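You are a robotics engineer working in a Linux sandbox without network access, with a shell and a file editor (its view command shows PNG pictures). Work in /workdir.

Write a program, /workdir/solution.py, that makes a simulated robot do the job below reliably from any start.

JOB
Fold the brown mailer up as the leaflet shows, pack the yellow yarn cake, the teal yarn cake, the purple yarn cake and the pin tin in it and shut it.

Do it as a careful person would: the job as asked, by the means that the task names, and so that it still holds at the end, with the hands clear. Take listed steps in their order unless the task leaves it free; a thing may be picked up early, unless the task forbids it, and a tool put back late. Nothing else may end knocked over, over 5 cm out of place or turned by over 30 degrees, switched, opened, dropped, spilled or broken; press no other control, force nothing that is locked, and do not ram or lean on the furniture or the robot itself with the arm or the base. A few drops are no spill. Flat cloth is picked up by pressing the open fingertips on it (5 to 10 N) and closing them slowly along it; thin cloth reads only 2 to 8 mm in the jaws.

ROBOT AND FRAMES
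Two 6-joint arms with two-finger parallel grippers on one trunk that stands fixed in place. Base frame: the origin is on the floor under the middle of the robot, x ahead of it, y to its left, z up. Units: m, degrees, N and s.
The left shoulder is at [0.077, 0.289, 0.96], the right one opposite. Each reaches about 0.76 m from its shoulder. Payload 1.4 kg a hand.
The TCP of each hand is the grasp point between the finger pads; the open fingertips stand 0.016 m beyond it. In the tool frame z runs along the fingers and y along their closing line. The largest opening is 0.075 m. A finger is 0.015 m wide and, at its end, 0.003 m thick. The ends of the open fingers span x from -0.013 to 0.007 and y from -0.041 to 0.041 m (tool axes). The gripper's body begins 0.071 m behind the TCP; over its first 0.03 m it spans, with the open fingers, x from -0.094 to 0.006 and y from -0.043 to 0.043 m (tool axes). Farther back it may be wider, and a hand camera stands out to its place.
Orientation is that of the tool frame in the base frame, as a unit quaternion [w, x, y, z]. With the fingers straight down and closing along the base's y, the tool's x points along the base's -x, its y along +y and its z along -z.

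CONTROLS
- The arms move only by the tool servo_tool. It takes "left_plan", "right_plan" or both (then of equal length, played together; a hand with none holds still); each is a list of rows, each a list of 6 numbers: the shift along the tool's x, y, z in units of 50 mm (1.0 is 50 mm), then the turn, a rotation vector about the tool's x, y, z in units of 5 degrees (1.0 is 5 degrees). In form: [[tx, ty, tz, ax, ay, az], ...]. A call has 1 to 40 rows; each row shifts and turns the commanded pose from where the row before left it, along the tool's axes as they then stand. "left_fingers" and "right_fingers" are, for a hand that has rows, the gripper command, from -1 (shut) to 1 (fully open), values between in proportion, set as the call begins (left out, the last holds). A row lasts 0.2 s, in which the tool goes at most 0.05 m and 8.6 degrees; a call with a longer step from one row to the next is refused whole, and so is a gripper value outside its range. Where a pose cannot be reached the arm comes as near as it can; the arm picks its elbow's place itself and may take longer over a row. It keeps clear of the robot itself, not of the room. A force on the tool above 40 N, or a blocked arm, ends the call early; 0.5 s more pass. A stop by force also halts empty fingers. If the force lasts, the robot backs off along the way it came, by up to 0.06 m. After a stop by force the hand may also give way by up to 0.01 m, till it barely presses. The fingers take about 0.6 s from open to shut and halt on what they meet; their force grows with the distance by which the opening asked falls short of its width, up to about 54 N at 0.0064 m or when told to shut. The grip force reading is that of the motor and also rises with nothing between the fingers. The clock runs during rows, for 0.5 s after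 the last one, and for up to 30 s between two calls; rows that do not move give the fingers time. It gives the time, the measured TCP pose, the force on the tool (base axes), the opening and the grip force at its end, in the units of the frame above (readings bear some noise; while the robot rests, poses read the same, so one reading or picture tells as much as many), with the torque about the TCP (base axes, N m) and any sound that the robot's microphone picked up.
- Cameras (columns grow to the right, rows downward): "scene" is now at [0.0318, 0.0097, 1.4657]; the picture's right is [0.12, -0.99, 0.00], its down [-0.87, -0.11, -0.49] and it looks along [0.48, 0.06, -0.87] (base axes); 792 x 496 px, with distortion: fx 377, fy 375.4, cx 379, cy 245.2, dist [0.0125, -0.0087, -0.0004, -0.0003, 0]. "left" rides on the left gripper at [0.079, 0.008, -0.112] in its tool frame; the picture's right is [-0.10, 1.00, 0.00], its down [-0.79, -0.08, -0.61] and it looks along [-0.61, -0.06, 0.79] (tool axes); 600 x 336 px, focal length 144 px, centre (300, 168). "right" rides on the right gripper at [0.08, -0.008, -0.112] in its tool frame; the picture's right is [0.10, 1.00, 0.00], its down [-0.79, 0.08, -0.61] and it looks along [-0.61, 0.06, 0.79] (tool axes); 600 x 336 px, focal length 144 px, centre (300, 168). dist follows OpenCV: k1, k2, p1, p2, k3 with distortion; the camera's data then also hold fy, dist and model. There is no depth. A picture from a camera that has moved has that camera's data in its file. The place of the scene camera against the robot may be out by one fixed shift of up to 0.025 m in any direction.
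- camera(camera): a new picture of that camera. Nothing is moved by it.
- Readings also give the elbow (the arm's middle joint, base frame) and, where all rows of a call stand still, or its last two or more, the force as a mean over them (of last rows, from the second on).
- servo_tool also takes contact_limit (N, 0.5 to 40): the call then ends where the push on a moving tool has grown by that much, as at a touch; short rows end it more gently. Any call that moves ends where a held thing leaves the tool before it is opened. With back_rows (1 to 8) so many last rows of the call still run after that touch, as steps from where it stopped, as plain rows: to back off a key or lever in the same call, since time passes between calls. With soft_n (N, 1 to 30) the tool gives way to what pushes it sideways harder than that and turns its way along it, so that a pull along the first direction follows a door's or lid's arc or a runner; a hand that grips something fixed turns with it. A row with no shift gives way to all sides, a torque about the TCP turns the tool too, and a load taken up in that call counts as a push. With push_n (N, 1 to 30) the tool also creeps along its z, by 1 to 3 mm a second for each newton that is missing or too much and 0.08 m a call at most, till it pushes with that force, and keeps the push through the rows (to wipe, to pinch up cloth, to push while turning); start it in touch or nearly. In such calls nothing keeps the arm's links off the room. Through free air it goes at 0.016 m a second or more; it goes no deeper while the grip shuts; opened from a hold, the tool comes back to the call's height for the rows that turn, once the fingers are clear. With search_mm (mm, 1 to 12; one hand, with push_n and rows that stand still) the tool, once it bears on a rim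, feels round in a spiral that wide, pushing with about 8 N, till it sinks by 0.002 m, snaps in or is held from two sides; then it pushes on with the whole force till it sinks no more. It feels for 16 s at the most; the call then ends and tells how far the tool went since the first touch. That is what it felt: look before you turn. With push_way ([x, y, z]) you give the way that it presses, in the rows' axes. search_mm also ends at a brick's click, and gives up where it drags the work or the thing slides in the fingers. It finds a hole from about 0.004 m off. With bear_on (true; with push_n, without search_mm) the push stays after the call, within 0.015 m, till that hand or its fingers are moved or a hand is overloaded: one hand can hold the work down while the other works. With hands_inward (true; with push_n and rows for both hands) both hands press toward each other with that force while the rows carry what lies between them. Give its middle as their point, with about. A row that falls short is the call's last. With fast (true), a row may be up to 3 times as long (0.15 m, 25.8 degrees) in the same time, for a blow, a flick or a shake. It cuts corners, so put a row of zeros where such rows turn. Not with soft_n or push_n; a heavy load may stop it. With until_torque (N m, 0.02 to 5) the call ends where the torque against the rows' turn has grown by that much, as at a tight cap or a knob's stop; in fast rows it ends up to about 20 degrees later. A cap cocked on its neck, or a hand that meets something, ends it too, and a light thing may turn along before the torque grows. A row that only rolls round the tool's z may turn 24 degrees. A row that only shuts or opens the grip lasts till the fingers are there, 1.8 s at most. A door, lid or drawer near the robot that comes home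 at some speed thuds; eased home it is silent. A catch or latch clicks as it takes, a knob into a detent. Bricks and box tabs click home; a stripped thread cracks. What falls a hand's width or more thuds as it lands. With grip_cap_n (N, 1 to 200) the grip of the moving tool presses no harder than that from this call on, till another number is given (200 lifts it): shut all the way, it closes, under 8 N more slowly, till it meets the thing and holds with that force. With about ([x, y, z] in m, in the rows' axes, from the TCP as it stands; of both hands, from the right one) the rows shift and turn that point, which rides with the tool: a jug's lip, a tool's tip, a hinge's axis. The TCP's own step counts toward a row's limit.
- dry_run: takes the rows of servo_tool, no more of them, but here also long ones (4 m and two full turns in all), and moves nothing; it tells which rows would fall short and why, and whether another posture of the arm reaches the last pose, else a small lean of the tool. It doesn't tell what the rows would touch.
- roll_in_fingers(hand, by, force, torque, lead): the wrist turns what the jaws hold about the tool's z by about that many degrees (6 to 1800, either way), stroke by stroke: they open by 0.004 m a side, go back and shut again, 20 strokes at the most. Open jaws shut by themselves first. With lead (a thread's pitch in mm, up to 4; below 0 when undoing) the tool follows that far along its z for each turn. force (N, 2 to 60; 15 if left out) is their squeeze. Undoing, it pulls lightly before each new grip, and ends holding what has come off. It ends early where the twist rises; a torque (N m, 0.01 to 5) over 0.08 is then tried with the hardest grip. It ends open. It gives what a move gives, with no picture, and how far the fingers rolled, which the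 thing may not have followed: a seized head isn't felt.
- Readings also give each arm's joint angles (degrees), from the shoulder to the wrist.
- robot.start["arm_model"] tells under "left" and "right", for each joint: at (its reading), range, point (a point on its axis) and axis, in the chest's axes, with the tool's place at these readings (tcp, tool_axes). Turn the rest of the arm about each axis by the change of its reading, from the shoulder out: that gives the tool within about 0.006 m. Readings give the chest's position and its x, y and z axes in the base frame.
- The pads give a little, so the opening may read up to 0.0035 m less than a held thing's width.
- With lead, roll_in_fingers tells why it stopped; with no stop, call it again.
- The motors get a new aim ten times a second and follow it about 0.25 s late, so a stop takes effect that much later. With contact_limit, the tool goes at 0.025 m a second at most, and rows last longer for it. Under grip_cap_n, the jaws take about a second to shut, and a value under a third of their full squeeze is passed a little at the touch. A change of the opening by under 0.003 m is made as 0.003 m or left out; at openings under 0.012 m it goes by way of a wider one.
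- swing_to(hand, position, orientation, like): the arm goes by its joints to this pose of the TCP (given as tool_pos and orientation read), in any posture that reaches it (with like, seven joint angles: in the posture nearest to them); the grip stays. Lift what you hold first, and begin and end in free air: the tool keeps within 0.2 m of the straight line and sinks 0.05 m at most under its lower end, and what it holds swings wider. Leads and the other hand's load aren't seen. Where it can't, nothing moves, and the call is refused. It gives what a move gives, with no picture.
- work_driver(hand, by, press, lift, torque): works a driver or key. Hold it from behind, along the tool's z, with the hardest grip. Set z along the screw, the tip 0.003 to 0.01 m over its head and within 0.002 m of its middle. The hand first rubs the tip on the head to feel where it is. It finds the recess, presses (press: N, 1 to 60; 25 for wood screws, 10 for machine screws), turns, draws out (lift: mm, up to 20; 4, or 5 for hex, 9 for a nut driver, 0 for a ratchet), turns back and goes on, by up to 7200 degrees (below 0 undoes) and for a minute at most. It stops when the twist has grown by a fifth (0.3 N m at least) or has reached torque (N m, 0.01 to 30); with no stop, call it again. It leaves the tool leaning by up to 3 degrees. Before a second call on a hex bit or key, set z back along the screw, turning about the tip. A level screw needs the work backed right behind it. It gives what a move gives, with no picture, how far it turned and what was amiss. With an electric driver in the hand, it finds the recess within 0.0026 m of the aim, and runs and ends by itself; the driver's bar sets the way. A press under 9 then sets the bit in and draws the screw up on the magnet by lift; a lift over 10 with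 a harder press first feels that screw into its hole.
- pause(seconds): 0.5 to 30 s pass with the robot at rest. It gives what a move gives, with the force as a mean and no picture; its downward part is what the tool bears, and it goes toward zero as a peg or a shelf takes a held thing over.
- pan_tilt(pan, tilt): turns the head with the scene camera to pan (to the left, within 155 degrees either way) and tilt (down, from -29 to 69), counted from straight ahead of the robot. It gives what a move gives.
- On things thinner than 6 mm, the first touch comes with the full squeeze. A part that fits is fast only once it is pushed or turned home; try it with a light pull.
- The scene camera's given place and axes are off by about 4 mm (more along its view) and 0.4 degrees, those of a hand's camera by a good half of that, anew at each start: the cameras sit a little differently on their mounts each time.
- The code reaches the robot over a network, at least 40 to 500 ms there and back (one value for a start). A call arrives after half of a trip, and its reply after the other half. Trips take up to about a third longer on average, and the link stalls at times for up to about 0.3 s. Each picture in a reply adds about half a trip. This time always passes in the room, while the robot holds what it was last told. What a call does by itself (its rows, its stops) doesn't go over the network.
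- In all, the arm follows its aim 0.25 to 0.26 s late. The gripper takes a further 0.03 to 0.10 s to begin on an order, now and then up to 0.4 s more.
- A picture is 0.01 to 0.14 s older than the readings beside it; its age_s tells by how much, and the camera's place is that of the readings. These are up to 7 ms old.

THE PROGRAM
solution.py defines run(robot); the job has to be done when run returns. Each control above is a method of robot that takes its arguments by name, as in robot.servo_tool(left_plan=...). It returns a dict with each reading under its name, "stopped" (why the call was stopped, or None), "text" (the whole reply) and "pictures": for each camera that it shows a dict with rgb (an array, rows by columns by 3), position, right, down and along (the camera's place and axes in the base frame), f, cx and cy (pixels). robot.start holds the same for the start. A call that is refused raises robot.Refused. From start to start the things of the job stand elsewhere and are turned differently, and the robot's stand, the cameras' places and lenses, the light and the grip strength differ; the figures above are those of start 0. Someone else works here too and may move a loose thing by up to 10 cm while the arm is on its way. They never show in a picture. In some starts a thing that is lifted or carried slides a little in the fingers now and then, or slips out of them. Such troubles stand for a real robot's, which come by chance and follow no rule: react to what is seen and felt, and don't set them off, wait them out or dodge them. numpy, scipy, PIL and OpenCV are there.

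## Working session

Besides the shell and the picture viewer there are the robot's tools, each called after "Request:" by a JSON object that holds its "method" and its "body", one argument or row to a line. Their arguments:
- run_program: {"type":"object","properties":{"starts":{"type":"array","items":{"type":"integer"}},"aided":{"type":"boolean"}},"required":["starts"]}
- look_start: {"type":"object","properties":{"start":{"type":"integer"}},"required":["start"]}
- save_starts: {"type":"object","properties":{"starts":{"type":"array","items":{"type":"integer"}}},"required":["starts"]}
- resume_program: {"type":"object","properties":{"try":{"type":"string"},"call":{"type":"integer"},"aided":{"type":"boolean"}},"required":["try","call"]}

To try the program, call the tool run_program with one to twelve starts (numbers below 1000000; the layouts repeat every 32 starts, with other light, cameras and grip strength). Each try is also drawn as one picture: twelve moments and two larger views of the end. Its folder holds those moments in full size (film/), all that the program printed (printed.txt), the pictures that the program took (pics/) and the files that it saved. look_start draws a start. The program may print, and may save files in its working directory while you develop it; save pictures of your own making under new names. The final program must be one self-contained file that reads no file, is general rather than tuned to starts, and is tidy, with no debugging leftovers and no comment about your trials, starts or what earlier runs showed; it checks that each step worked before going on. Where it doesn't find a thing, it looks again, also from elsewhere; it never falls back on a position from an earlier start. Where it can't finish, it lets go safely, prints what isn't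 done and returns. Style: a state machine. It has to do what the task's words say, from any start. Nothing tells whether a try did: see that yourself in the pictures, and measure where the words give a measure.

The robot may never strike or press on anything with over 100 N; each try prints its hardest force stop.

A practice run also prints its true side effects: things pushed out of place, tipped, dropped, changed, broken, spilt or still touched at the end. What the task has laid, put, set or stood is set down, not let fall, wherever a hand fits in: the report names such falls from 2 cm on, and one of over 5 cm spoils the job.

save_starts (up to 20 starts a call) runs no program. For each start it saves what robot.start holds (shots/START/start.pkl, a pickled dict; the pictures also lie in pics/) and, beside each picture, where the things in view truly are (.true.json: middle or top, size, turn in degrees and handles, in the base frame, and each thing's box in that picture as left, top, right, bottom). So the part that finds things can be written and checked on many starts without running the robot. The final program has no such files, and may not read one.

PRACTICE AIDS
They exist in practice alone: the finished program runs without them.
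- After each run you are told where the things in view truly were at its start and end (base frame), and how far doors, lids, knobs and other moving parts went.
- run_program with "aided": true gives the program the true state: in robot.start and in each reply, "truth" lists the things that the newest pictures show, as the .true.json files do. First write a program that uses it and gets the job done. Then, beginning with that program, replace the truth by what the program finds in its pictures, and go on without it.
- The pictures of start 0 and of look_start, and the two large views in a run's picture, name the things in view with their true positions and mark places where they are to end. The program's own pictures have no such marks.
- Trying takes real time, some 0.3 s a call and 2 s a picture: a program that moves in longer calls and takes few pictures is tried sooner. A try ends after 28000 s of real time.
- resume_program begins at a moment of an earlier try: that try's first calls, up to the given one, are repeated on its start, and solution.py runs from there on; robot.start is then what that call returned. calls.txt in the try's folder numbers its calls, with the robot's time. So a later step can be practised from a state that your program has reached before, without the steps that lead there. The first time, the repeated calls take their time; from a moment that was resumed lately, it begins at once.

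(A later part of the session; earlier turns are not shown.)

```bash
cd /workdir; cat src/e_table.py
```

```text
# ---------------------------------------------------------------- the table and what stands on it

# Areas in the box frame (x from, x to, y from, y to) for each stage of the mailer: its own, and with what
# the hands need low down.
FLAT, RAISED, LOCKED = STAGES = range(3)
TRAY_AREA = [(-107, 107, -144, 144), (-54, 54, -212, 212)]
BLANK_AREA = TRAY_AREA + [(107, 205, -131, 131), (107, 258, -85, 85)]
AREAS = BLANK_AREA, TRAY_AREA, [(-56, 56, -102, 180)]
ROOMS = (BLANK_AREA + [(-10, 35, -228, 228), (107, 230, -283, 0), (-125, -107, -64, 37)],
         TRAY_AREA + [(-68, 91, -315, 315), (-191, -107, -117, 0), (54, 190, -195, 195)],
         [(-68, 75, -260, 315), (-195, -54, -120, -70)])
TOLERANCES = (7, 9, 3), (10, 18, 5), (6, 15, 4)
HANDY = vec(390, -20, 0)   # the mailer's place (x, y, yaw) at which both hands reach all of it best
PIVOT = vec(45, 0, 0)      # the point of the blank about which it turns in the least room
TRUNK = vec(155, 880)      # the robot's own body reaches so far forward and so high
HULL = vec(*[(x, y, z) for x in (-94, 7) for y in (-47, 47) for z in (-71, -111)],
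           *[(102, y, z) for y in (-22, 22) for z in (-125, -153)],
           *[(x, y, -190) for x in (-86, -2) for y in (-42, 42)])  # corners of the hand, from the fingertips


def seen_from(places, points):
    """Points of the table in the box frame, for each of these places of the mailer."""
    places, points = np.reshape(places, (-1, 1, 3)), np.asarray(points)
    local = (points[..., 0] - places[..., 0] + 1j * (points[..., 1] - places[..., 1])) * np.exp(-1j * RAD * places[..., 2])
    return local.real, local.imag


def apart(points, places, areas):
    """How far each point is from the nearest of the areas, with the mailer at any of the places (below 0: inside)."""
    x, y = seen_from(places, points)
    beyond = np.array([(np.maximum(x0 - x, x - x1), np.maximum(y0 - y, y - y1)) for x0, x1, y0, y1 in areas])
    return (np.linalg.norm(np.maximum(beyond, 0), axis=1) + np.minimum(beyond.max(1), 0)).min((0, 1))


class Site:
    """The table's edges, the leaflet that leans back on its stand, and where the things to be packed stand."""

    def __init__(self, table, edges, leaflet):
        self.table = table
        self.front, self.right = edges
        self.corner, self.axes = leaflet[0], rz(leaflet[1])
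        self.things = {}
        self.packed = []
        self.places = self.work_place(FLAT), self.work_place(RAISED), HANDY + (13, 0, 0)

    def inland(self, points):
        return np.minimum(points[..., 0] - self.front, points[..., 1] - self.right)

    def off_leaflet(self, points):
        depth, width, height = np.moveaxis((points - self.corner) @ self.axes, -1, 0)
        return np.maximum((0.7 * height - depth) / 1.22, -width)

    def stand(self):
        """Points along the two sides of the leaflet's stand that face the work."""
        steps = np.arange(0, 300, 20)[:, None]
        return self.corner + np.r_[steps * self.axes[:, 1], steps[:10] * self.axes[:, 0]]

    def others(self, name=None):
        return np.array([foot for other, foot in self.things.items() if other != name] + [vec(0, 0, 0)])

    def headroom(self, pose):
        """How far the hand keeps from the leaflet and the robot's body."""
        hull = pose[0] + HULL @ pose[1].T
        return min(self.off_leaflet(np.r_[hull, [pose[0]]]).min(), (hull[:, ::2] - TRUNK).max(1).min() - 20)

    def work_place(self, stage):
        """The handiest place for the mailer at which it, and the left hand behind it, keep off the leaflet."""
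        xs, ys = (range(350, 436, 5), range(-130, -19, 5)) if stage == FLAT else (range(380, 401, 2), [HANDY[1]])
        areas, borne = (BLANK_AREA, 103) if stage == FLAT else (TRAY_AREA + [(0, 80, 0, 300)], 66)

        def cost(place):
            crowding = max(0, 12 - apart(self.stand(), place, areas).min()) + max(0, self.front + borne - place[0])
            return np.abs(place - HANDY) @ (1, 0.7, 0) + 20 * crowding

        return min((vec(x, y, 0) for x in xs for y in ys), key=cost)

    def route(self, start, goal, areas):
        """One or two legs, each a row of places, that lead the mailer round the leaflet to its goal."""
        first, last = (vec(x, y, wrap(yaw)) + rz(yaw) @ PIVOT for x, y, yaw in (start, goal))
        trunk = vec(*[(TRUNK[0] + 15, y) for y in range(-450, 300, 30)])
        gap = min(11, apart(self.stand(), [start, goal], areas).min()) - 3

        def legs(*bends):
            ways = [np.linspace(a, b, 9) for a, b in zip((first, *bends), (*bends, last))]
            return [way - [rz(yaw) @ PIVOT for yaw in way[:, 2]] for way in ways]

        def cost(route):
            places = np.concatenate(route)
            return (np.linalg.norm(np.diff(places, axis=0) * (1, 1, 2), axis=1).sum() + 40 * len(route)
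                    + 40 * max(0, gap - apart(self.stand(), places, areas).min())
                    + 3 * max(0, -apart(trunk, places[2:], areas).min())
                    + 60 * np.sum(apart(self.others(), places, areas) < RADIUS + 8))

        return min([legs()] + [legs(vec(x, y, yaw)) for x in range(360, 481, 20) for y in range(-220, 61, 20)
                               for yaw in np.linspace(first[2], last[2], 5)], key=cost)


# ---------------------------------------------------------------- carrying things

LEAN = 25  # a thing is held with the hand leaning so far, as it has to lean over the tray's wall


def around(foot, name, axes, up=UP):
    """The pose in which the fingers' ends lie along the upper part of a round thing that stands at foot."""
    return foot + up * max(THINGS[name][0] - 9, 13) + axes[:, 2] * 8, axes


def in_tray(rig, foot):
    return "left rim" in rig.locked and apart([foot], rig.belief["box"], [(-45, 45, -80, 80)])[0] < 0


def tray_grip(rig, hand, name, slot):
    """The grip on a thing at this place of the tray: the hand keeps off the lid by tipping what is near it."""
    tip = ry(np.interp(slot[0], (-20, -3, 20), (0, -10, -18)))
    foot = vec(*slot, CARD + RADIUS * abs(tip[2, 0]))
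    return placed(rig, around(foot, name, tip @ stance(hand, LEAN, 90, 90), tip[:, 2]))[0][:2]


def best_grip(rig, hand, name, foot, lean=LEAN):
    """The grip on a thing at this place that keeps clear of its neighbours, the leaflet and the robot, or None."""
    def merit(toward):
        place, axes = grip = around(foot, name, stance(hand, lean, toward, toward))
        fingers = place + vec(*[(x, y, z) for x, z in ((0, 0), (-25, -22), (-45, -45)) for y in (-38, 38)]) @ axes.T
        offsets = fingers[:, None] - rig.site.others(name)
        neighbours = np.maximum(np.linalg.norm(offsets[..., :2], axis=-1) - RADIUS - 7, offsets[..., 2] - 30).min()
        return min(neighbours, rig.site.headroom(grip), rig.site.headroom(above(grip, 60)), 15) - 0.03 * abs(toward - 50)

    if in_tray(rig, foot):
        return tray_grip(rig, hand, name, np.ravel(seen_from(rig.belief["box"], [foot])))
    for toward in sorted(range(-60, 151, 15), key=merit, reverse=True):
        grip = around(foot, name, stance(hand, lean, toward, toward))
        if merit(toward) > -2 and reaches(rig, hand, [grip, above(grip, 60)]):
            return grip
    return None


def nearer_hand(foot):
    return "left" if foot[1] > 0 else "right"


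def free_spot(rig, hand, name, room, lean):
    """The nearest place out of the way at which this hand can set a thing down and pack it from later, or None."""
    site, source = rig.site, rig.site.things[name]
    spots = vec(*[(x, y, site.table) for x in range(240, 641, 10) for y in range(-480, 501, 10)])
    spots = spots[(site.inland(spots) > 30) & (site.off_leaflet(spots) > 45) & (room(spots) > RADIUS + 14)
                  & (np.linalg.norm(spots[:, None] - site.others(name), axis=-1).min(1) > 70)
                  & (SIDE[hand] * spots[:, 1] > 0)]
    order = np.argsort(np.linalg.norm(spots - source, axis=1) + np.abs(spots[:, 0] - 400) / 3 - 3 * np.minimum(room(spots), 55))
    for spot in spots[order[:60]]:
        if all(best_grip(rig, hand, name, spot, angle) for angle in {lean, LEAN}):
            return spot
    return None


def locate(rig, *names):
    """Find these things anywhere on the table: with the head camera, and failing that with the hands' cameras."""
    missing = set(names)
    for view in itertools.chain(glances(rig), overviews(rig)) if missing else ():
        for name in sorted(missing):
            foot = find_thing(view, rig.belief, rig.site, name)
            if foot is not None:
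                rig.site.things[name] = foot
                missing.remove(name)
        if not missing:
            break
    if missing:
        raise Failure(f"the {min(missing)} is not to be seen")


def take(rig, hand, name, lean=LEAN):
    """Hover over a thing, see with the hand's camera that it is still there, and grip it."""
    site = rig.site
    expected = site.things.pop(name)
    for height in (70, 55, 85, 70):
        grip = best_grip(rig, hand, name, expected, lean)
        if grip is None:
            raise Failure(f"the {hand} hand cannot get at the {name}")
        rig.move({hand: above(grip, height)}, {hand: 54 if in_tray(rig, expected) else 70}, step=30, hold=3, grip_cap_n=200)
        foot = find_thing(rig.view(hand), rig.belief, site, name, expected, (130, 130))
        if foot is not None and np.linalg.norm(foot - expected) < 12:
            break
        expected = expected if foot is None else foot
    else:
        raise Failure(f"the {name} was not where the hand went for it")
    grip = grip[0] + foot - expected, grip[1]
    rig.move({hand: [above(grip, 40), grip]}, step=10)
    rig.settle([hand], 1.5, 2)
    rig.move({hand: grip}, {hand: 0}, hold=8, grip_cap_n=6)
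    if not holds(rig, hand):
        raise Failure(f"the fingers did not get hold of the {name}")
    site.things[name], rig.carried = foot, (hand, name, grip)
    return grip


def holds(rig, hand):
    return 22 < rig.width(hand) < 52


def haul(rig, path, **options):
    """Move the hand that carries a thing, and make sure that it still has it."""
    hand, name, _ = rig.carried
    rig.move({hand: path}, **options)
    if not holds(rig, hand):
        raise Failure(f"the {name} slipped from the fingers")


def low_way(rig, goal):
    """Poses that take the carried thing to just above the goal, no higher than the things on the way call for."""
    _, name, grip = rig.carried
    line = np.linspace(grip[0], goal[0], 30)[:, None, :2]
    height = 10 if np.linalg.norm(line - rig.site.others(name)[:, :2], axis=-1).min() > 62 else 40
    return [above(grip, height), above(goal, height)]


def set_down(rig, pose, spare=18):
    """Lower the carried thing until it stands, open the fingers by so much and raise them."""
    hand = rig.carried[0]
    haul(rig, [above(pose, 2), (*pose, -0.8 * UP)], step=8, least=2)
    rig.carried = None
    rig.move({hand: pose}, {hand: rig.width(hand) + spare}, hold=3, grip_cap_n=200)
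    rig.move({hand: above(pose, 60)}, step=15, hold=0)


def put_aside(rig, name, room):
    """Carry a thing out of the way; where its own side of the table has no room, pass it to the other hand."""
    site, hand = rig.site, nearer_hand(rig.site.things[name])
    for hand in (hand, OTHER[hand]):
        lean = next((lean for lean in (LEAN, 35, 45, 15) if best_grip(rig, hand, name, site.things[name], lean)), None)
        if lean is not None:
            break
    else:
        raise Failure(f"neither hand can get at the {name}")
    spot = free_spot(rig, hand, name, room, lean)
    if spot is None:
        spot = passing_spot(rig, hand, name, lean)
    goal = best_grip(rig, hand, name, spot, lean)
    take(rig, hand, name, lean)
    haul(rig, low_way(rig, goal), step=20)
    set_down(rig, goal)
    site.things[name] = spot
    park(rig, hand)


def passing_spot(rig, hand, name, lean):
    """A place just over the table's middle, on the flat blank if need be, that both hands reach."""
    site = rig.site
    for x in (400, 340, 460):
        spot = sided(hand, x, -20, site.table)
        spot[2] += CARD * (apart([spot], rig.belief["box"], BLANK_AREA)[0] < RADIUS / 2)
        if (not rig.shape and np.linalg.norm(site.others(name) - spot, axis=1).min() > 70
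                and best_grip(rig, hand, name, spot, lean) and best_grip(rig, OTHER[hand], name, spot)):
            return spot
    raise Failure(f"there is no room to put the {name} aside")


# ---------------------------------------------------------------- sliding the mailer

DRAG, GIVE = 2.3, 5  # the force (N) that slides the pressed card, and how far the fingers move before it does
INNER_GRIPS = [(x, s * y) for x, y in ((0, 125), (80, 115), (0, 55), (160, 45), (235, 50)) for s in (1, -1)]
EDGE_GRIPS = [(x, s * y) for x, y in ((0, 180), (-80, 115), (165, 100)) for s in (1, -1)]


def pressing(rig, hand, grip, places, stances):
    """Poses in which the shut fingers ride on this point of the mailer through these places, or None."""
    points = [vec(x, y, rig.site.table + CARD) + rz(yaw) @ vec(*grip, 0) for x, y, yaw in places]
    for axes in stances if rig.site.inland(np.array(points)).min() > 10 else ():
        poses = [touching(point, UP, axes) for point in points]
        if min(map(rig.site.headroom, poses)) > 0 and reaches(rig, hand, [above(poses[0], 50), poses[-1], above(poses[-1], 50)]):
            return poses
    return None


def sliding_paths(rig, places):
    """For each hand a path on the mailer: far apart on the blank, and in front of the back wall once that stands."""
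    options, walled = {}, rig.shape.get("back", 0) > 10
    for hand in HANDS:
        if walled:
            grips, stances = [(-5, SIDE[hand] * y) for y in (128, 108, 88)], [rz(places[0][2]) @ stance(hand, 33, 90, 90)]
        else:
            grips = INNER_GRIPS + ([] if rig.shape else EDGE_GRIPS)
            stances = stance(hand, 15, 90), stance(hand, 25, 45), stance(hand, 35, 45)
        options[hand] = [path for grip in grips if (path := pressing(rig, hand, grip, places, stances))]

    def merit(pair):
        left, right = (np.array([pose[0] for pose in path]) for path in pair)
        awkward = sum(np.abs(path[:, 0] - 400).max() for path in (left, right)) + np.abs(left + right)[:, 1].max()
        return min(np.linalg.norm(left[0] - right[0]), 260) - awkward / 4 - 20 * max(0, 140 - (left - right)[:, 1].min())

    pairs = list(itertools.product(options["left"], options["right"]))
    if not pairs or not walled and merit(max(pairs, key=merit)) < 0:
        return None
    return dict(zip(HANDS, max(pairs, key=merit)))


def slide(rig, leg):
    """Press both hands on the mailer and take it along this leg, as far as they can follow it in one stroke."""
    for count in (9, 7, 5, 3):
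        places = leg[:count:2]
        if (count == 3 or abs(places[-1][2] - places[0][2]) < 50) and (paths := sliding_paths(rig, places)):
            break
    else:
        raise Failure("the hands cannot get at the mailer to slide it")
    press, level = -8 * UP, vec(1, 1, 0)
    rig.move({hand: above(paths[hand][0], 50) for hand in HANDS}, dict.fromkeys(HANDS, 0), step=30, grip_cap_n=200)
    rig.move({hand: [above(paths[hand][0], 1), (*paths[hand][0], press)] for hand in HANDS}, step=10, least=3, hold=1)
    landed, pull = {hand: rig.miss(hand) * level for hand in HANDS}, dict.fromkeys(HANDS, 0)
    for i in range(1, len(places)):
        aims = {}
        for hand in HANDS:
            way = paths[hand][i][0] - paths[hand][i - 1][0]
            way /= max(np.linalg.norm(way), 2)
            aims[hand] = paths[hand][i][0] + GIVE * way, paths[hand][i][1], press + DRAG * way + pull[hand]
        rig.move(aims, step=10, least=3, hold=1)
        pull = {hand: np.clip(pull[hand] + (rig.miss(hand) * level - landed[hand]) / 20, -2, 2) for hand in HANDS}
    rig.move({hand: [rig.tip(hand), above(rig.tip(hand), 70)] for hand in HANDS}, step=20, least=2, hold=0)
    park(rig, *HANDS)
    rig.belief.reset(WHERE["box"], places[-1], 1)


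def front_grip(hand, angle):
    """The pose in which the fingers pinch the raised front wall."""
    return on_panel({"front": angle}, "front", -84, SIDE[hand] * 38), ry(angle - 90) @ stance(hand, 35, 90, 90)


def tow(rig, leg):
    """Pinch the raised front wall and lead the mailer along this leg."""
    for hand in HANDS[::1 if leg[0][1] > HANDY[1] else -1]:
        place, axes = grip = front_grip(hand, rig.belief.angles()["front"])
        path = [(vec(x, y, rig.site.table) + rz(yaw) @ place, rz(yaw) @ axes) for x, y, yaw in leg]
        if reaches(rig, hand, [above(path[0], 55), *path[::4]]):
            break
    else:
        raise Failure("the hands cannot get at the mailer to move it")
    pinch(rig, hand, above(grip, 55), grip, 28, 20)
    rig.move({hand: path[1:]}, step=10)
    rig.settle([hand], 1.5, 3)
    let_go(rig, hand)
    rig.belief.reset(WHERE["box"], leg[-1], 1)


def arrange(rig, stage):
    """Get the mailer to its work place, with the things out of its way and out of the hands' way."""
    site, areas, goal = rig.site, AREAS[stage], rig.site.places[stage]
    tolerance = TOLERANCES[max(stage, bool(rig.shape))]
    for _ in range(16):
        look(rig)
        for name in site.things:
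            foot = find_thing(rig.seen, rig.belief, site, name, site.things[name], (130, 130))
            site.things[name] = site.things[name] if foot is None else foot
        locate(rig, *set(THINGS) - set(site.things) - set(site.packed))
        place = rig.belief["box"] * (1, 1, 0) + (0, 0, wrap(rig.belief["box"][2]))
        legs = site.route(place, goal, areas) if np.any(np.abs(place - goal) > tolerance) else []
        if len(legs) > 1 and np.all(np.abs(legs[0][-1] - place) < (12, 12, 4)):
            del legs[0]

        def room(points):
            return np.min([apart(points, np.concatenate([[place], *legs]), areas),
                           *(apart(points, site.places[later], ROOMS[later]) for later in STAGES[stage:])], axis=0)

        blocking = [name for name, foot in site.things.items() if room([foot])[0] < RADIUS + 5 and not in_tray(rig, foot)]
        if blocking:
            put_aside(rig, min(blocking, key=lambda name: room([site.things[name]])[0]), room)
        elif legs:
            (tow if rig.shape.get("front", 0) > 62 else slide)(rig, legs[0])
        else:
            return
    raise Failure("the mailer does not get to its work place")
```

```bash
cd /workdir; cat src/d_looks.py src/g_pack.py src/h_lid.py src/i_run.py
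```

```text
# ---------------------------------------------------------------- looking

GAZES = [((20, 110, 110), rz(-30)), ((70, 40, 60), ry(-25) @ rz(-70)), ((-20, 30, 55), rx(-30) @ rz(-90)),
         ((30, 140, 55), rx(-30)), ((60, 20, 55), rx(-25) @ ry(-20) @ rz(20)), ((-20, 60, 60), ry(15) @ rz(-20))]
HEAD_POSES = ((0, 62), (0, 50), (-22, 62), (22, 62))


def glances(rig):
    """Pictures of the head camera from one pose of the head after another; the first is its usual one."""
    for pan, tilt in HEAD_POSES:
        if rig.head != (pan, tilt):
            rig.reading, rig.head = rig.robot.pan_tilt(pan=pan, tilt=tilt), (pan, tilt)
        yield rig.view("scene")


def overviews(rig):
    """Pictures of the hands' cameras from above their own halves of the table."""
    for x, hand in itertools.product((330, 430), HANDS):
        rig.move({hand: (sided(hand, x, 270, 900), stance(hand, 15))}, step=30, hold=3)
        view = rig.view(hand)
        park(rig, hand)
        yield view


def look(rig, *guesses, spread=10):
    """Find the mailer anew, since it may have been moved.

    Each guess holds angles that creases may now have; where the outline leaves it open, the first one stands.
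    """
    guesses = guesses or ({},)
    for count, view in enumerate(glances(rig)):
        trials = []
        for guess in guesses:
            trials.append(rig.belief.copy())
            trials[-1].reset(WHERE["box"], rig.belief["box"], (3, 3, 1))
            trials[-1].expect({**dict.fromkeys(CREASES, 0), **rig.shape}, 3 if rig.shape else 0.01)
            trials[-1].expect(dict.fromkeys(rig.locked, 90), 0.1)
            trials[-1].expect(guess, spread)
        *place, yaw = rig.belief["box"]
        reach, turned = (300, 88) if count else (140, 32)
        match = match_mailer(view, trials[0], place, (reach, reach), yaw + np.arange(-turned, turned + 1, 4))
        if np.any(np.abs(match - rig.belief["box"]) > (9, 9, 5)):
            for trial in trials[:]:
                trials.append(trial.copy())
                trials[-1].reset(WHERE["box"], match, (8, 8, 3))
        shares = [trial.update(view, gauge=False) + 0.01 * (i == 0) for i, trial in enumerate(trials)]
        if max(shares) > 0.4:
            best = int(np.argmax(shares))
            rig.belief, rig.seen, angles = trials[best], view, trials[best].angles()
            rig.shape.update({name: angles[name] for name in guesses[best % len(guesses)]})
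            return angles
    raise Failure("the mailer is not to be seen")


def look_closely(rig, view, *guesses):
    """Measure the guessed creases in the picture of a hand's camera; tells whether it showed the mailer."""
    trials = [rig.belief.copy() for _ in guesses]
    for trial, guess in zip(trials, guesses):
        trial.reset(WHERE["box"], trial["box"], (3, 3, 1))
        trial.expect(guess, 8)
    shares = [trial.update(view, gauge=False) + 0.01 * (i == 0) for i, trial in enumerate(trials)]
    if max(shares) > 0.4:
        rig.shape.update({name: trials[np.argmax(shares)].angles()[name] for name in guesses[0]})
    return max(shares) > 0.4


def look_from_side(rig, *guesses):
    """As look, and then along the lid's creases with a hand's camera, since the head sees too little of them."""
    look(rig, *guesses)
    for hand in HANDS[::-1]:
        pose = placed(rig, (sided(hand, 80, 290, 70), stance(hand, 25, 40, 40)))[0][:2]
        if rig.site.headroom(pose) < 0 or not reaches(rig, hand, [pose]):
            continue
        rig.move({hand: pose}, step=30, hold=3)
        view = rig.view(hand)
        park(rig, hand)
        if look_closely(rig, view, *guesses):
            return rig.shape
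    raise Failure("the mailer is not to be seen from its side")


def survey(rig):
    """Find the flat blank wherever it lies, the table's edges and the leaflet."""
    park(rig, *HANDS)
    for view in glances(rig):
        belief = rig.belief.copy()
        belief.reset(WHERE["box"], HANDY, (100, 100, 30))
        belief.reset(WHERE["box"], match_mailer(view, belief, (420, -50), (240, 320), range(-180, 180, 4)), (20, 20, 4))
        if belief.update(view) > 0.4 and (leaflet := find_leaflet(view, belief)):
            rig.belief, rig.site = belief, Site(belief["table"][0], find_table(view, belief), leaflet)
            return
    raise Failure("the blank and the leaflet are not to be seen")


def gaze_poses(rig, hand):
    """Poses over the flat blank that bend the arm in many ways, within its reach and clear of the leaflet."""
    origin, frame = rig.belief.box()
    anchor, mirror = origin + frame @ vec(50, 0, 0) - vec(50, 0, 0), np.diag([1.0, SIDE[hand], 1.0])
    anchor[0] = np.clip(anchor[0], 330, 400)
    for _ in range(20):
        poses = [(anchor + mirror @ place, mirror @ axes @ mirror @ DOWN) for place, axes in GAZES]
        if min(rig.site.off_leaflet(place + HULL @ axes.T).min() for place, axes in poses) < 25:
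            anchor[0] -= 12
        elif reaches(rig, hand, poses):
            return poses
        else:
            anchor += sided(hand, -3, 15, 0)
    raise Failure(f"the {hand} hand has no room to look at the blank")


def calibrate(rig):
    """Look at the flat blank with all three cameras, which shows the arms' and the cameras' errors."""
    look(rig)
    belief = rig.belief.copy()
    belief.reset(WHERE["box"], belief["box"], (25, 25, 3))
    belief.update(rig.seen)
    for hand in HANDS:
        fitted = 0
        for pose in gaze_poses(rig, hand):
            rig.move({hand: pose}, {hand: 0}, step=30, hold=3)
            trial = belief.copy()
            if trial.update(rig.view(hand)) > 0.45:
                belief, fitted = trial, fitted + 1
        park(rig, hand)
        if fitted < 4:
            raise Failure(f"the {hand} hand's camera did not make out the blank")
    before, rig.belief = rig.belief, belief
    try:
        place = belief["box"]
        look(rig)
        if np.any(np.abs(rig.belief["box"] - place) > (4, 4, 1.5)):
            raise Failure("the blank was moved while the arms were gauged")
    except Failure:
        rig.belief = before
        raise
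    leaflet = find_leaflet(rig.seen, rig.belief)
    if leaflet is not None:
        rig.site = Site(rig.belief["table"][0], find_table(rig.seen, rig.belief), leaflet)


# ---------------------------------------------------------------- packing

SLOTS = [(20, 57), (-3, 19), (20, -19), (-3, -57)]  # a zigzag that leaves room for the wings and the tuck flap


def pack(rig):
    """Put the thing that stands farthest to the left, or lies astray in the tray, into the tray's next free place."""
    site, slot = rig.site, SLOTS[len(rig.site.packed)]
    locate(rig, *set(THINGS) - set(site.packed))
    name = max(site.things, key=lambda name: (in_tray(rig, site.things[name]), site.things[name][1]))
    if not best_grip(rig, nearer_hand(site.things[name]), name, site.things[name]):
        put_aside(rig, name, lambda points: apart(points, rig.belief["box"], ROOMS[LOCKED]))
    hand, astray = nearer_hand(site.things[name]), in_tray(rig, site.things[name])
    grip = take(rig, hand, name)
    goal, short = (tray_grip(rig, hand, name, (slot[0], slot[1] - gap)) for gap in (0, 5 * bool(site.packed)))
    entry = placed(rig, around(sided(hand, -25, 205, 0), name, stance(hand, LEAN, 90, 90)))[0][:2]
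    way = [above(grip, 40)] if astray else low_way(rig, entry) + [(entry[0] + UP * 72, goal[1])]
    haul(rig, way + [above(short, 64)], step=20)
    rig.settle([hand], 1.5, 2)
    haul(rig, above(short, 3), step=8, hold=0)
    set_down(rig, goal, 7)
    rig.move({hand: (rig.goal[hand][0] + sided(hand, -30, 40, 40), goal[1])}, step=20, hold=0)
    park(rig, hand)
    del site.things[name]
    look(rig)
    foot = find_thing(rig.seen, rig.belief, site, name, rig.belief["box"], (130, 160))
    if foot is not None and np.linalg.norm(np.ravel(seen_from(rig.belief["box"], [foot])) - slot) > 12:
        site.things[name] = foot
        raise Failure(f"the {name} did not come to stand in its place")
    site.packed.append(name)


# ---------------------------------------------------------------- the lid

TRAY = {"front": 90, "back": 90, **{f"{hand} {name}": 90 for hand in HANDS
                                    for name in ("front ear", "back ear", "outer", "rim", "inner")}}
WING_PATH = (-20, 0, 30, 60, 90, 120, 157, 120, 95, 62)
STRADDLE = 36  # the opening in which the fingers keep the tuck flap folded under the lid


def tuck_aim(hand, lid, tuck, tilt, opening, finger, rest, radius=33, lean=38):
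    """The aim at which the front (-1) or rear (1) fingertip holds the tuck flap, pushing towards the lid's hinge."""
    corner = on_panel({**TRAY, "lid": lid, "tuck": tuck}, "tuck", 211.5 + radius, 0, 0)
    axes = ry(-tilt) @ stance(hand, lean, 90, 90)
    place = corner + 6.5 * axes[:, 0] * np.sign(axes[2, 0]) - ry(-tilt)[:, 0] * finger * opening / 2
    push = spring(STIFF["tuck"], tuck, rest) / (radius * np.sin(max(tuck, 40) * RAD)) * unit(vec(54, 0, 54.6) - corner)
    return place + sided(hand, 0, 10, 0), axes, push + ry(-lid) @ vec(-spring(STIFF["lid"], lid) / 100, 0, 0)


def tuck_pinch(hand, lid, tuck):
    return tuck_aim(hand, lid, tuck, min(lid + tuck, 72), CARD, 1, 0, 24, 46)[:2]


def pinch_tuck(rig, hand):
    angles = rig.belief.angles()
    grip = tuck_pinch(hand, angles["back"] + angles["lid"] - 90, angles["tuck"])
    pinch(rig, hand, above(grip, 50), grip, 40, 200)


def fold_wing(rig, hand):
    """Fold a wing of the upright lid forward while the other hand holds the lid by its tuck flap."""
    holder = OTHER[hand]
    pinch_tuck(rig, holder)
    work(rig, holder, (*tuck_pinch(holder, 0, 0), -6 * UP), least=3)
    first, last = vec(56, 88, 0), vec(53, 55, -35)
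    aims = [bend(TRAY, hand + " wing", angle, 170, SIDE[hand] * 119,
                 stance(hand, *first + (last - first) * np.clip(angle / 90, 0, 1)), rest=0 if i < 7 else 80)
            for i, angle in enumerate(WING_PATH)]
    push_flap(rig, hand, [(4, 40, 0)], aims, 9, closely=True)
    park(rig, hand)
    let_go(rig, holder)
    check_crease(rig, hand + " wing", 86, 91, 60, 20)


def crease_tuck(rig, hand):
    """Turn the pinched flap as far as the wrist goes and lean the lid back under it; then set the lid upright again."""
    def folding(lid, tuck):
        pull = spring(STIFF["tuck"], tuck) + spring(STIFF["lid"], -lid)
        return *tuck_pinch(hand, lid, tuck), ry(-lid) @ vec(pull / 104, 0, -2)

    hold_side(rig, OTHER[hand])
    pinch_tuck(rig, hand)
    work(rig, hand, [folding(*stage) for stage in ((0, 30), (0, 55), (-8, 78), (-24, 96), (-40, 112))], step=10, hold=25)
    work(rig, hand, [tuck_pinch(hand, *stage) for stage in ((-20, 80), (0, 62), (12, 58), (24, 48))], step=10, hold=8)
    work(rig, hand, tuck_pinch(hand, 4, 60), step=10)
    place, axes = rig.goal[hand]
    rig.move({hand: (place, axes)}, {hand: 30}, hold=3)
    rig.move({hand: [(place - axes[:, 2] * 50, axes), (place - axes[:, 2] * 50 + UP * 45, axes)]}, step=15)
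    park(rig, hand)
    let_go(rig, OTHER[hand])
    tuck = look_from_side(rig, *({"lid": 0, "tuck": tuck} for tuck in (62, 35, 5)))["tuck"]
    if tuck < 50:
        raise Failure(f"the tuck flap stands at {tuck:.0f} degrees only")


def lid_aim(hand, lid, tilt, opening, force):
    """The aim at which the rear fingertip presses the lid down."""
    corner = on_panel({**TRAY, "lid": lid}, "lid", 178, SIDE[hand] * 10, 0)
    axes = ry(-tilt) @ stance(hand, 38, 90, 90)
    return corner + 6.5 * axes[:, 0] * np.sign(axes[2, 0]) - ry(-tilt)[:, 0] * opening / 2, axes, -force * UP


def lid_angle(rig):
    """Look how far the lid is down."""
    guesses = ({"lid": lid, "tuck": tuck} for lid, tuck in ((90, 90), (68, 103), (45, 68), (22, 68), (2, 64)))
    return look_from_side(rig, *guesses)["lid"]


def press_lid(rig, hand, opening):
    """Press on the lid, harder if it sticks, until it is down; hold it there to set its crease."""
    for force in (8, 14, 20):
        work(rig, hand, lid_aim(hand, 91, -6, opening, force), least=3)
        rig.reading = rig.robot.pause(seconds=7)
        if rig.miss(hand)[2] > -2:
            break
    work(rig, hand, lid_aim(hand, 90, -6, opening, 0), least=3)
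    lift_off(rig, hand)
    park(rig, hand)


def lower_lid(rig, hand, start):
    """Bring the straddled lid down step by step, pressing harder while its wings rub on the walls."""
    push = 1.5
    for lid in (*np.linspace(start, 73, 7)[1:], 73, 73, 73):
        work(rig, hand, (*tuck_aim(hand, lid, 118, lid - 28, STRADDLE, -1, 62)[:2], -push * UP), step=8, least=2, hold=0)
        lag = -rig.miss(hand)[2]
        push = np.clip(push + (lag - 2) / 3, 1.5, 9)
        if lid == 73 and lag < 5:
            break
    if lag > 10:
        raise Failure("the lid does not go down")


def tuck_in(rig, hand):
    """Roll the tuck flap under between the fingers, lower it behind the front wall and let it spring against it."""
    rest = lid_angle(rig)
    if rest > 55 and rig.shape["tuck"] > 84:
        return
    if rest > 32:
        raise Failure("the lid hangs too low for the fingers to roll its tuck flap under")
    upright = rest < 12
    if upright:
        arrange(rig, LOCKED)
        hold_side(rig, OTHER[hand])
    first = tuck_aim(hand, rest, 50, rest - 10, 46, -1, 62)
    work(rig, hand, above(first, 60), 46, step=30)
    work(rig, hand, first, step=8)
    rig.settle([hand], 1, 3)
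    for lid, tuck, tilt in ((6, 65, -12), (7, 80, -14), (7, 97, -17), (8, 114, -20)):
        work(rig, hand, tuck_aim(hand, rest + lid, tuck, rest + tilt, 46, -1, 62), step=6)
    last = tuck_aim(hand, rest + 9, 116, rest - 20, STRADDLE, -1, 62)
    work(rig, hand, last, STRADDLE, hold=3)
    work(rig, hand, (*last[:2], -UP), least=3)
    if upright:
        let_go(rig, OTHER[hand])
    lower_lid(rig, hand, rest + 10)
    for lid, tilt, opening in ((79, 36, STRADDLE), (82, 20, 37), (84, 0, 39), (88, -6, 54)):
        work(rig, hand, lid_aim(hand, lid, tilt, opening, 6), opening, step=8)
    press_lid(rig, hand, 54)
    if lid_angle(rig) < 55 or rig.shape["tuck"] < 84:
        raise Failure("the tuck flap did not go in behind the front wall")


def shut_lid(rig, hand):
    """Press the lid again if it still stands proud of the walls."""
    if rig.shape["lid"] < 85:
        touch = lid_aim(hand, rig.shape["lid"], -6, 0, 0)
        work(rig, hand, above(touch, 40), 0, step=30)
        work(rig, hand, touch, step=8)
        press_lid(rig, hand, 0)
        if lid_angle(rig) < 85:
            raise Failure(f"the lid stands at {rig.shape['lid']:.0f} degrees only")


# ---------------------------------------------------------------- the state machine

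STATES = {  # for each state: the stage whose work place it needs, its action and the action's arguments
    "find the blank": (None, survey),
    "gauge the arms": (None, calibrate),
    "gauge the arms at the work place": (FLAT, calibrate),
    "lift the lid's edge": (FLAT, pry_flap, "right", "wing"),
    "lift the right edge": (FLAT, pry_flap, "right", "inner"),
    "lift the left edge": (FLAT, pry_flap, "left", "inner"),
    "lift the front edge": (FLAT, lift_front),
    "raise the back wall": (FLAT, raise_back),
    "raise the front wall": (RAISED, raise_front),
    "fold the right ears in": (RAISED, fold_ears, "right"),
    "fold the left ears in": (RAISED, fold_ears, "left"),
    "raise the left wall": (RAISED, raise_side, "left", 76),
    "raise the right wall": (RAISED, raise_side, "right", 88),
    "roll the right wall over": (RAISED, roll_side, "right", True),
    "roll the left wall over": (LOCKED, roll_side, "left", False),
    **{f"pack the {count} thing": (LOCKED, pack) for count in ("first", "second", "third", "fourth")},
    "fold the left wing": (LOCKED, fold_wing, "left"),
    "fold the right wing": (LOCKED, fold_wing, "right"),
    "fold the tuck flap": (LOCKED, crease_tuck, "left"),
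    "tuck the lid in": (None, tuck_in, "left"),
    "press the lid shut": (None, shut_lid, "left"),
}
TRIES = 4


def withdraw(rig):
    """Put down what is carried, take all push off, let go and park both hands."""
    if rig.carried and holds(rig, rig.carried[0]):
        hand, _, grip = rig.carried
        rig.goal[hand] = rig.tip(hand)
        haul(rig, [above(rig.tip(hand), 15), above(grip, max(40, rig.tip(hand)[0][2] - grip[0][2]))], step=15)
        set_down(rig, grip)
    rig.carried = None
    for hand in HANDS:
        if np.linalg.norm(rig.tip(hand)[0] - parking(hand)[0]) > 30:
            rig.goal[hand] = rig.tip(hand)
            let_go(rig, hand, min(75, rig.width(hand) + 20))


def play(rig, todo):
    """Go through the states in order; one that fails is entered again once the hands are clear."""
    failures = 0
    while todo and failures < TRIES:
        stage, action, *arguments = STATES[todo[0]]
        try:
            if failures:
                withdraw(rig)
            if stage is not None:
                arrange(rig, stage)
            action(rig, *arguments)
            todo, failures = todo[1:], 0
        except (Failure, rig.robot.Refused) as trouble:
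            print(f"Could not {todo[0]}: {trouble}")
            failures += 1
    if todo:
        try:
            withdraw(rig)
        except (Failure, rig.robot.Refused) as trouble:
            print(f"Could not take the hands away: {trouble}")
        print("Not done: " + "; ".join(todo))
    else:
        print("The mailer is folded, packed and shut.")


def run(robot):
    play(Rig(robot), list(STATES))
```

```bash
cd /workdir; cat dev/dv.py dev/p_roll.py dev/devsol.sh dev/build.sh; cat solution.py | head -60; ls -la --time-style=full-iso runs | tail -20
```

```text
import sys,glob,pickle,time,os
for _f in sorted(glob.glob('/workdir/src/*.py')): exec(compile(open(_f).read(),_f,'exec'))
np.set_printoptions(precision=1,suppress=True,linewidth=200)
TN={'front wall':'front','back wall':'back','lid':'lid','tuck flap':'tuck'}
for a in HANDS: TN.update({a+' outer wall':a+' outer',a+' wall top':a+' rim',a+' inner wall':a+' inner',a+' front ear':a+' front ear',a+' back ear':a+' back ear',a+' lid wing':a+' wing'})
SHORT={n:(n if ' ' not in n else n[0].upper()+''.join(w[0] for w in n.split()[1:])) for n in CREASES}
class Spy:
    """wraps robot; keeps truth"""
    def __init__(s,robot):
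        s.r=robot;s.start=robot.start;s.Refused=robot.Refused;s.T={};s.ang={};s.fresh={};s.n=0;s.note(robot.start)
    def note(s,r):
        tr=r.get('truth') or []
        if isinstance(tr,dict): tr=tr['things']
        if tr: s.fresh={}
        for t in tr:
            n=t['name'].replace('brown mailer ','');s.T[n]=t
            if n in TN: s.ang[TN[n]]=s.fresh[TN[n]]=t['now']
        ex=[l for l in r['text'].split('\n') if l and not l.startswith(('time','left_','right_','chest','head','left joints','right joints','truth','camera','picture','stops so'))]
        if (ex or r['stopped']) and not r.get('pictures'): print(f'   ![{s.n}]',r['stopped'],[e[:160] for e in ex])
    def __getattr__(s,k):
        f=getattr(s.r,k)
        def g(**kw):
            r=f(**kw);s.n+=1;s.note(r);return r
        return g
    def box(s):
        t=s.T['brown mailer'];return vec(t['centre'][0]*1000,t['centre'][1]*1000,wrap(t['yaw']+90))
    def say(s):
        t=s.T['brown mailer']
        said=s.__dict__.setdefault('said',{});new=[n for n in CREASES if n in s.fresh and abs(s.fresh[n]-said.get(n,0))>.9];said.update({n:s.fresh[n] for n in new})
        return f"box{s.box()}"+(f" t{t['tilt']} " if t['tilt'] else ' ')+' '.join(f'{SHORT[n]}:{s.fresh[n]:.0f}' for n in new)
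def overlay(rig,view,S=2):
    b=rig.belief;pose=b.camera_on_box(view)
    im=cv2.resize(view.rgb,None,fx=S,fy=S,interpolation=cv2.INTER_CUBIC).clip(0,255).astype(np.uint8)
    for n,(Q,o) in panel_frames(b.angles()).items():
        W=clip_near(np.c_[PANELS[n][3],np.full(len(PANELS[n][3]),1.5)]@Q.T+o,pose)
        if len(W): cv2.polylines(im,[np.round(((view.project(W,pose)+.5)*S-.5)*8).astype(np.int32)],True,(0,0,255),1,cv2.LINE_AA,3)
    if hasattr(b,'last'):
        for p in b.last['targets']: cv2.circle(im,tuple(np.round((p+.5)*S-.5).astype(int)),1,(0,255,0),-1)
    return im
def W(rig,p,R):
    o,F=rig.belief.box();return o+F@np.array(p,float),F@R
def peek(rig,tag='',cam='scene'):
    v=rig.view(cam);print(f'[{rig.robot.n}] {tag}',rig.robot.say());return v
exec('class _L:\n'+open('/workdir/dev/load.txt').read());Rig.load=_L.load
def br(rig,h,tag,off=0):
    o,F=rig.belief.box();p,R=rig.tip(h);g=rig.goal[h]
    print(f"{tag} {h[0]}{F.T@(p+R[:,1]*off-o)} d{np.round(F.T@(p-g[0]))} L{F.T@rig.load(h)} w{rig.width(h):.1f}",end=' | ')

def ang_(rig,tag,*names):
    rig.view('scene');print(f'[{rig.robot.n}]',tag,{SHORT[n]:rig.robot.fresh.get(n) for n in names},rig.robot.box())

def true_box(rig):
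    rig.belief.reset(WHERE['box'],rig.robot.box(),[1,1,.3])
def A(rig,tag='',cam='scene'):
    rig.view(cam);print(f'[{rig.robot.n}]',tag,rig.robot.say())

import atexit
SNAPS={}
def snap(rig):
    if isinstance(rig.robot,Spy):
        d={k:v for k,v in rig.__dict__.items() if k not in('robot','belief','seen','width')};d['site']=d.get('site') and d['site'].__dict__
        d['reading']={k:v for k,v in d['reading'].items() if k not in('pictures','truth')}
        SNAPS[rig.robot.n]=pickle.dumps((rig.robot.n,rig.robot.T,rig.robot.ang,d,{k:v for k,v in rig.belief.__dict__.items() if k!='last'}))
def _hook(name):
    f=getattr(Rig,name)
    def g(self,*a,**k):
        snap(self);return f(self,*a,**k)
    setattr(Rig,name,g)
for _n in('move','view','settle'): _hook(_n)
def dev(f):
    def run(robot):
        box=[]
        try: f(robot,box)
        except Failure as e: print('FAILURE',e)
        finally:
            if box and sys.exc_info()[0] is None: snap(box[0]);print('END call',box[0].robot.n)
            pickle.dump(SNAPS,open('states.pkl','wb'))
    return run
def resume(robot,box,run,call):
    n,T,ang,d,b=pickle.loads(pickle.load(open(glob.glob(f'/workdir/runs/{run:03d}_*/states.pkl')[0] if isinstance(run,int) else f'/workdir/runs/{run}/states.pkl','rb'))[call])
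    robot.start=d['reading']
    spy=Spy(robot);spy.n=n;spy.T=T;spy.ang=ang
    rig=Rig(spy);rig.__dict__.update(d);rig.belief.__dict__.update(b);box.append(rig)
    if 'shape' not in d: rig.shape={n:a for n,a in rig.belief.angles().items() if a>10}
    if 'locked' not in d: rig.locked={n for n,a in rig.shape.items() if a in(89,90)} if rig.shape.get('right rim')==90 else set()
    if rig.site: site=Site.__new__(Site);site.__dict__.update(rig.site);rig.site=site
    if rig.site: site.places=Site(site.table,(site.front,site.right),(site.corner,rotvec(site.axes)[2])).places
    return rig

LOG=[]
def log(*a): LOG.append(' '.join(map(str,a)));open('log.txt','w').write('\n'.join(LOG)+'\n')
_print=print
def print(*a,**k):
    if os.getcwd().startswith("/workdir") and not os.path.basename(os.getcwd())[:3].isdigit() and sys.argv[0].endswith(".py") and "dev" in sys.argv[0]: return _print(*a,**k)
    log(*a)
    if str(a[0]).startswith(('Could','Not done','The mailer','END','FAIL')) : _print(*a,**k)
_look=look
def look(rig,*g,**k):
    out=_look(rig,*g,**k);s=rig.robot
    if isinstance(s,Spy) and s.T:
        e=rig.belief['box']-s.box();e[2]=wrap(e[2]);said=s.__dict__.setdefault('said2',{})
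        new=[n for n in CREASES if n in s.fresh and (abs(s.fresh[n]-said.get(n,(0,0))[0])>1.5 or abs(out[n]-said.get(n,(0,0))[1])>2.5)]
        said.update({n:(s.fresh[n],out[n]) for n in new})
        hid=[n for n in CREASES if n not in s.fresh and abs(out[n]-said.get(n,(0,0))[1])>2.5];said.update({n:(said.get(n,(0,0))[0],out[n]) for n in hid})
        log(f"  [{s.n}] box{s.box()} e{e}",*[f'{SHORT[n]}:{s.fresh[n]:.0f}/{out[n]:.0f}' for n in new],*[f'{SHORT[n]}:?/{out[n]:.0f}' for n in hid])
    return out
def _wrap(name,f):
    def g(rig,*a):
        snap(rig);log(f'[{rig.robot.n}] t{rig.reading["time"]:.0f} >> {name}');f(rig,*a)
    return g
for _k,(_n,_f,*_a) in STATES.items(): STATES[_k]=(_n,_wrap(_k,_f),*_a)
_take=take
def take(rig,hand,name,lean=LEAN):
    g=_take(rig,hand,name,lean);s=rig.robot
    log(f'  [{s.n}] took {name} {hand} w{rig.width(hand):.1f} at',rig.site.things[name][:2],'e',(rig.site.things[name][:2]-vec(*s.T[name]['centre'][:2])*1000) if name in s.T else '');return g
_slide=slide
def slide(rig,leg):
    log(f'  [{rig.robot.n}] slide',leg[0],leg[-1]);_slide(rig,leg)
_tow=tow
def tow(rig,leg):
    log(f'  [{rig.robot.n}] tow',leg[0],leg[-1]);_tow(rig,leg)
_lc=look_closely
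def look_closely(rig,v,*g):
    out=_lc(rig,v,*g);log(f'  [{rig.robot.n}] close',out,*[f'{SHORT[k]}:{rig.robot.ang.get(k)}/{rig.shape.get(k,0):.0f}' for k in g[0]]);return out
def states(first=None,last=None):
    S=list(STATES);i=0 if first is None else [k for k,n in enumerate(S) if first in n][0];j=len(S) if last is None else [k for k,n in enumerate(S) if last in n][0]+1
    return S[i:j]
def fresh(robot,box):
    rig=Rig(Spy(robot));box.append(rig);return rig
_pack=pack
def _packlog(rig):
    _pack(rig);n=rig.site.packed[-1];s=rig.robot
    if n in s.T: log('   packed',n,np.ravel(seen_from(s.box(),[vec(*s.T[n]['centre'])*1000])),s.T[n].get('tilt'))
for _k in STATES:
    if _k.startswith('pack'): STATES[_k]=(STATES[_k][0],_wrap(_k,_packlog))

_pry=pry
def pry(rig,hand,*a):
    ws=[];_w=work
    def w(*a,**k):
        _w(*a,**k);ws.append(f"{rig.width(hand):.1f}:{rig.reading[hand+'_finger_force']:.0f}")
    globals()['work']=w
    try: h=_pry(rig,hand,*a)
    finally: globals()['work']=_w
    log('   pry',*ws[4:7])

def resumes(robot,box,*cases):
    for run,call,*rest in cases:
        d=pickle.loads(pickle.load(open(f'/workdir/runs/{run}/states.pkl','rb'))[call])[3]
        if abs(d['reading']['time']-robot.start['time'])<3: return resume(robot,box,run,call),rest
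    raise Failure('no such case %s'%robot.start['time'])
_lower=lower_lid
def lower_lid(rig,hand,start):
    _w=work;out=[]
    def w(*a,**k):
        _w(*a,**k);out.append(f'{-rig.push[hand][2]:.0f}:{-rig.miss(hand)[2]:.0f}')
    globals()['work']=w
    try: _lower(rig,hand,start)
    finally: globals()['work']=_w;log('   lower',*out)

def traced(rig,f,names,cams=('scene','right'),hand='right'):
    _w=work
    def w(rig_,h,*a,**k):
        _w(rig_,h,*a,**k)
        if rig.tip(h)[0][2]>800: return
        got={}
        for c in cams: rig.view(c);got.update(rig.robot.fresh)
        o,F=rig.belief.box()
        log(f'[{rig.robot.n}] {h[0]} m{F.T@rig.miss(hand) if rig.goal[hand] else ""} w{rig.width(hand):.1f}',*[f'{SHORT[n]}:{got[n]:.0f}' for n in names if n in got],rig.robot.box(),rig.clicks)
    globals()['work']=w
    try: f()
    finally: globals()['work']=_w
RN=['right outer','right rim','right inner','right front ear','right back ear','front','back','right wing']
exec(open('/workdir/dev/dv.py').read())
def st(rig,hand,tag):
    got={}
    for c in ('scene',hand): rig.view(c);got.update(rig.robot.fresh)
    o,F=rig.belief.box();p,R=rig.tip(hand);cl=F.T@R[:,1];cl*=np.sign(cl[1])
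    _print(tag,f'z{(p-o)[2]:.1f} tw{SIDE[hand]*np.arcsin(cl[2])/RAD:.0f} w{rig.width(hand):.1f} f{rig.reading[hand+"_finger_force"]:.0f} Fz{rig.reading[hand+"_ft_force"][2]:.0f}',*[f'{SHORT[n]}:{got[n]:.1f}' for n in (hand+' outer',hand+' rim',hand+' inner','front') if n in got],'c',rig.clicks)
def start_roll(rig,hand,first):
    holder, clicks = OTHER[hand], rig.clicks
    (hold_back_ear if first else hold_side)(rig, holder)
    start = side_aim(hand, 25, 24, 37, 50, 36, 48, -1)[:2]
    work(rig, hand, above(start, 60), 48, step=30)
    work(rig, hand, start, step=15)
    for stage in ROLL:
        work(rig, hand, [side_aim(hand, outer, roll, 37, tilt, lean, opening, -1, 2 if 40 < roll < 120 else 1)
                         for outer, roll, tilt, lean, opening in stage], stage[-1][4], step=8, hold=3)
        if first and stage is ROLL[0]:
            work(rig, holder, (*ear_grip(holder, 89), -7 * UP), least=3)
#!/bin/sh
cat > /workdir/solution.py <<'E2'
exec(open('/workdir/dev/dv.py').read())
@dev
def run(robot,box):
    play(fresh(robot,box),states())
E2
#!/bin/sh
cd /workdir; cat src/*.py > solution.py; python3 -m py_compile solution.py && python3 -m pyflakes solution.py 2>/dev/null; wc -l solution.py; cp solution.py old/build_$(date +%H%M).py
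exec(open('/workdir/dev/p_roll.py').read())
@dev
def run(robot,box):
    rig,r=resumes(robot,box,('134_start149',355,0),('134_start159',355,0))
    hand='right'
    start_roll(rig,hand,True)
    for grip in range(2):
        work(rig, hand, twist_aim(hand, 5, 2, 0), 22, least=4, hold=3, grip_cap_n=200);st(rig,hand,'open')
        work(rig, hand, twist_aim(hand, 5, 6, 400), 0, hold=8);st(rig,hand,'pinch')
        if not grip: let_go(rig, 'left')
        work(rig, hand, twist_aim(hand, 5, 24, 400), least=3,hold=2);st(rig,hand,'press')
        for twist, torque in TWISTS:
            work(rig, hand, twist_aim(hand, twist, 24, torque), least=3, hold=1);st(rig,hand,twist)
        work(rig, hand, twist_aim(hand, 26, 6, 600), 0, least=4, hold=3, grip_cap_n=15)
        work(rig, hand, twist_aim(hand, 10, 2, 0), 0, least=4, hold=1)
drwxr-xr-x   4 agent agent 4096 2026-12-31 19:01:44.978544838 +0000 122_start132
drwxr-xr-x   4 agent agent 4096 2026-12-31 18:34:04.522465458 +0000 122_start149
drwxr-xr-x   4 agent agent 4096 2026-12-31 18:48:12.462505995 +0000 122_start159
drwxr-xr-x   4 agent agent 4096 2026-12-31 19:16:39.422587599 +0000 123_start159
drwxr-xr-x   4 agent agent 4096 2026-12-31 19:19:41.550596305 +0000 124_start149
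drwxr-xr-x   4 agent agent 4096 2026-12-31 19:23:21.406606816 +0000 125_start149
drwxr-xr-x   4 agent agent 4096 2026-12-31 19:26:41.274616371 +0000 126_start149
drwxr-xr-x   4 agent agent 4096 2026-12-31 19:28:22.822621225 +0000 127_start149
drwxr-xr-x   4 agent agent 4096 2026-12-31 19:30:20.294626841 +0000 128_start149
drwxr-xr-x   4 agent agent 4096 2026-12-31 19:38:24.070649969 +0000 129_start149
drwxr-xr-x   4 agent agent 4096 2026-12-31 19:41:04.338657631 +0000 130_start149
drwxr-xr-x   4 agent agent 4096 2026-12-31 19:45:23.542670022 +0000 131_start149
drwxr-xr-x   4 agent agent 4096 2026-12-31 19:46:52.346674268 +0000 132_start149
drwxr-xr-x   4 agent agent 4096 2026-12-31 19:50:11.306683779 +0000 133_start149
drwxr-xr-x   4 agent agent 4096 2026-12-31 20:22:37.734776831 +0000 134_start136
drwxr-xr-x   4 agent agent 4096 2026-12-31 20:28:06.842792564 +0000 134_start137
drwxr-xr-x   4 agent agent 4096 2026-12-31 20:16:42.386759843 +0000 134_start149
drwxr-xr-x   4 agent agent 4096 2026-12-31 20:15:43.210757014 +0000 134_start159
drwxr-xr-x   4 agent agent 4096 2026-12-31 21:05:21.922899415 +0000 135_start149
drwxr-xr-x   4 agent agent 4096 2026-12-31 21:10:11.846913275 +0000 136_start149
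```

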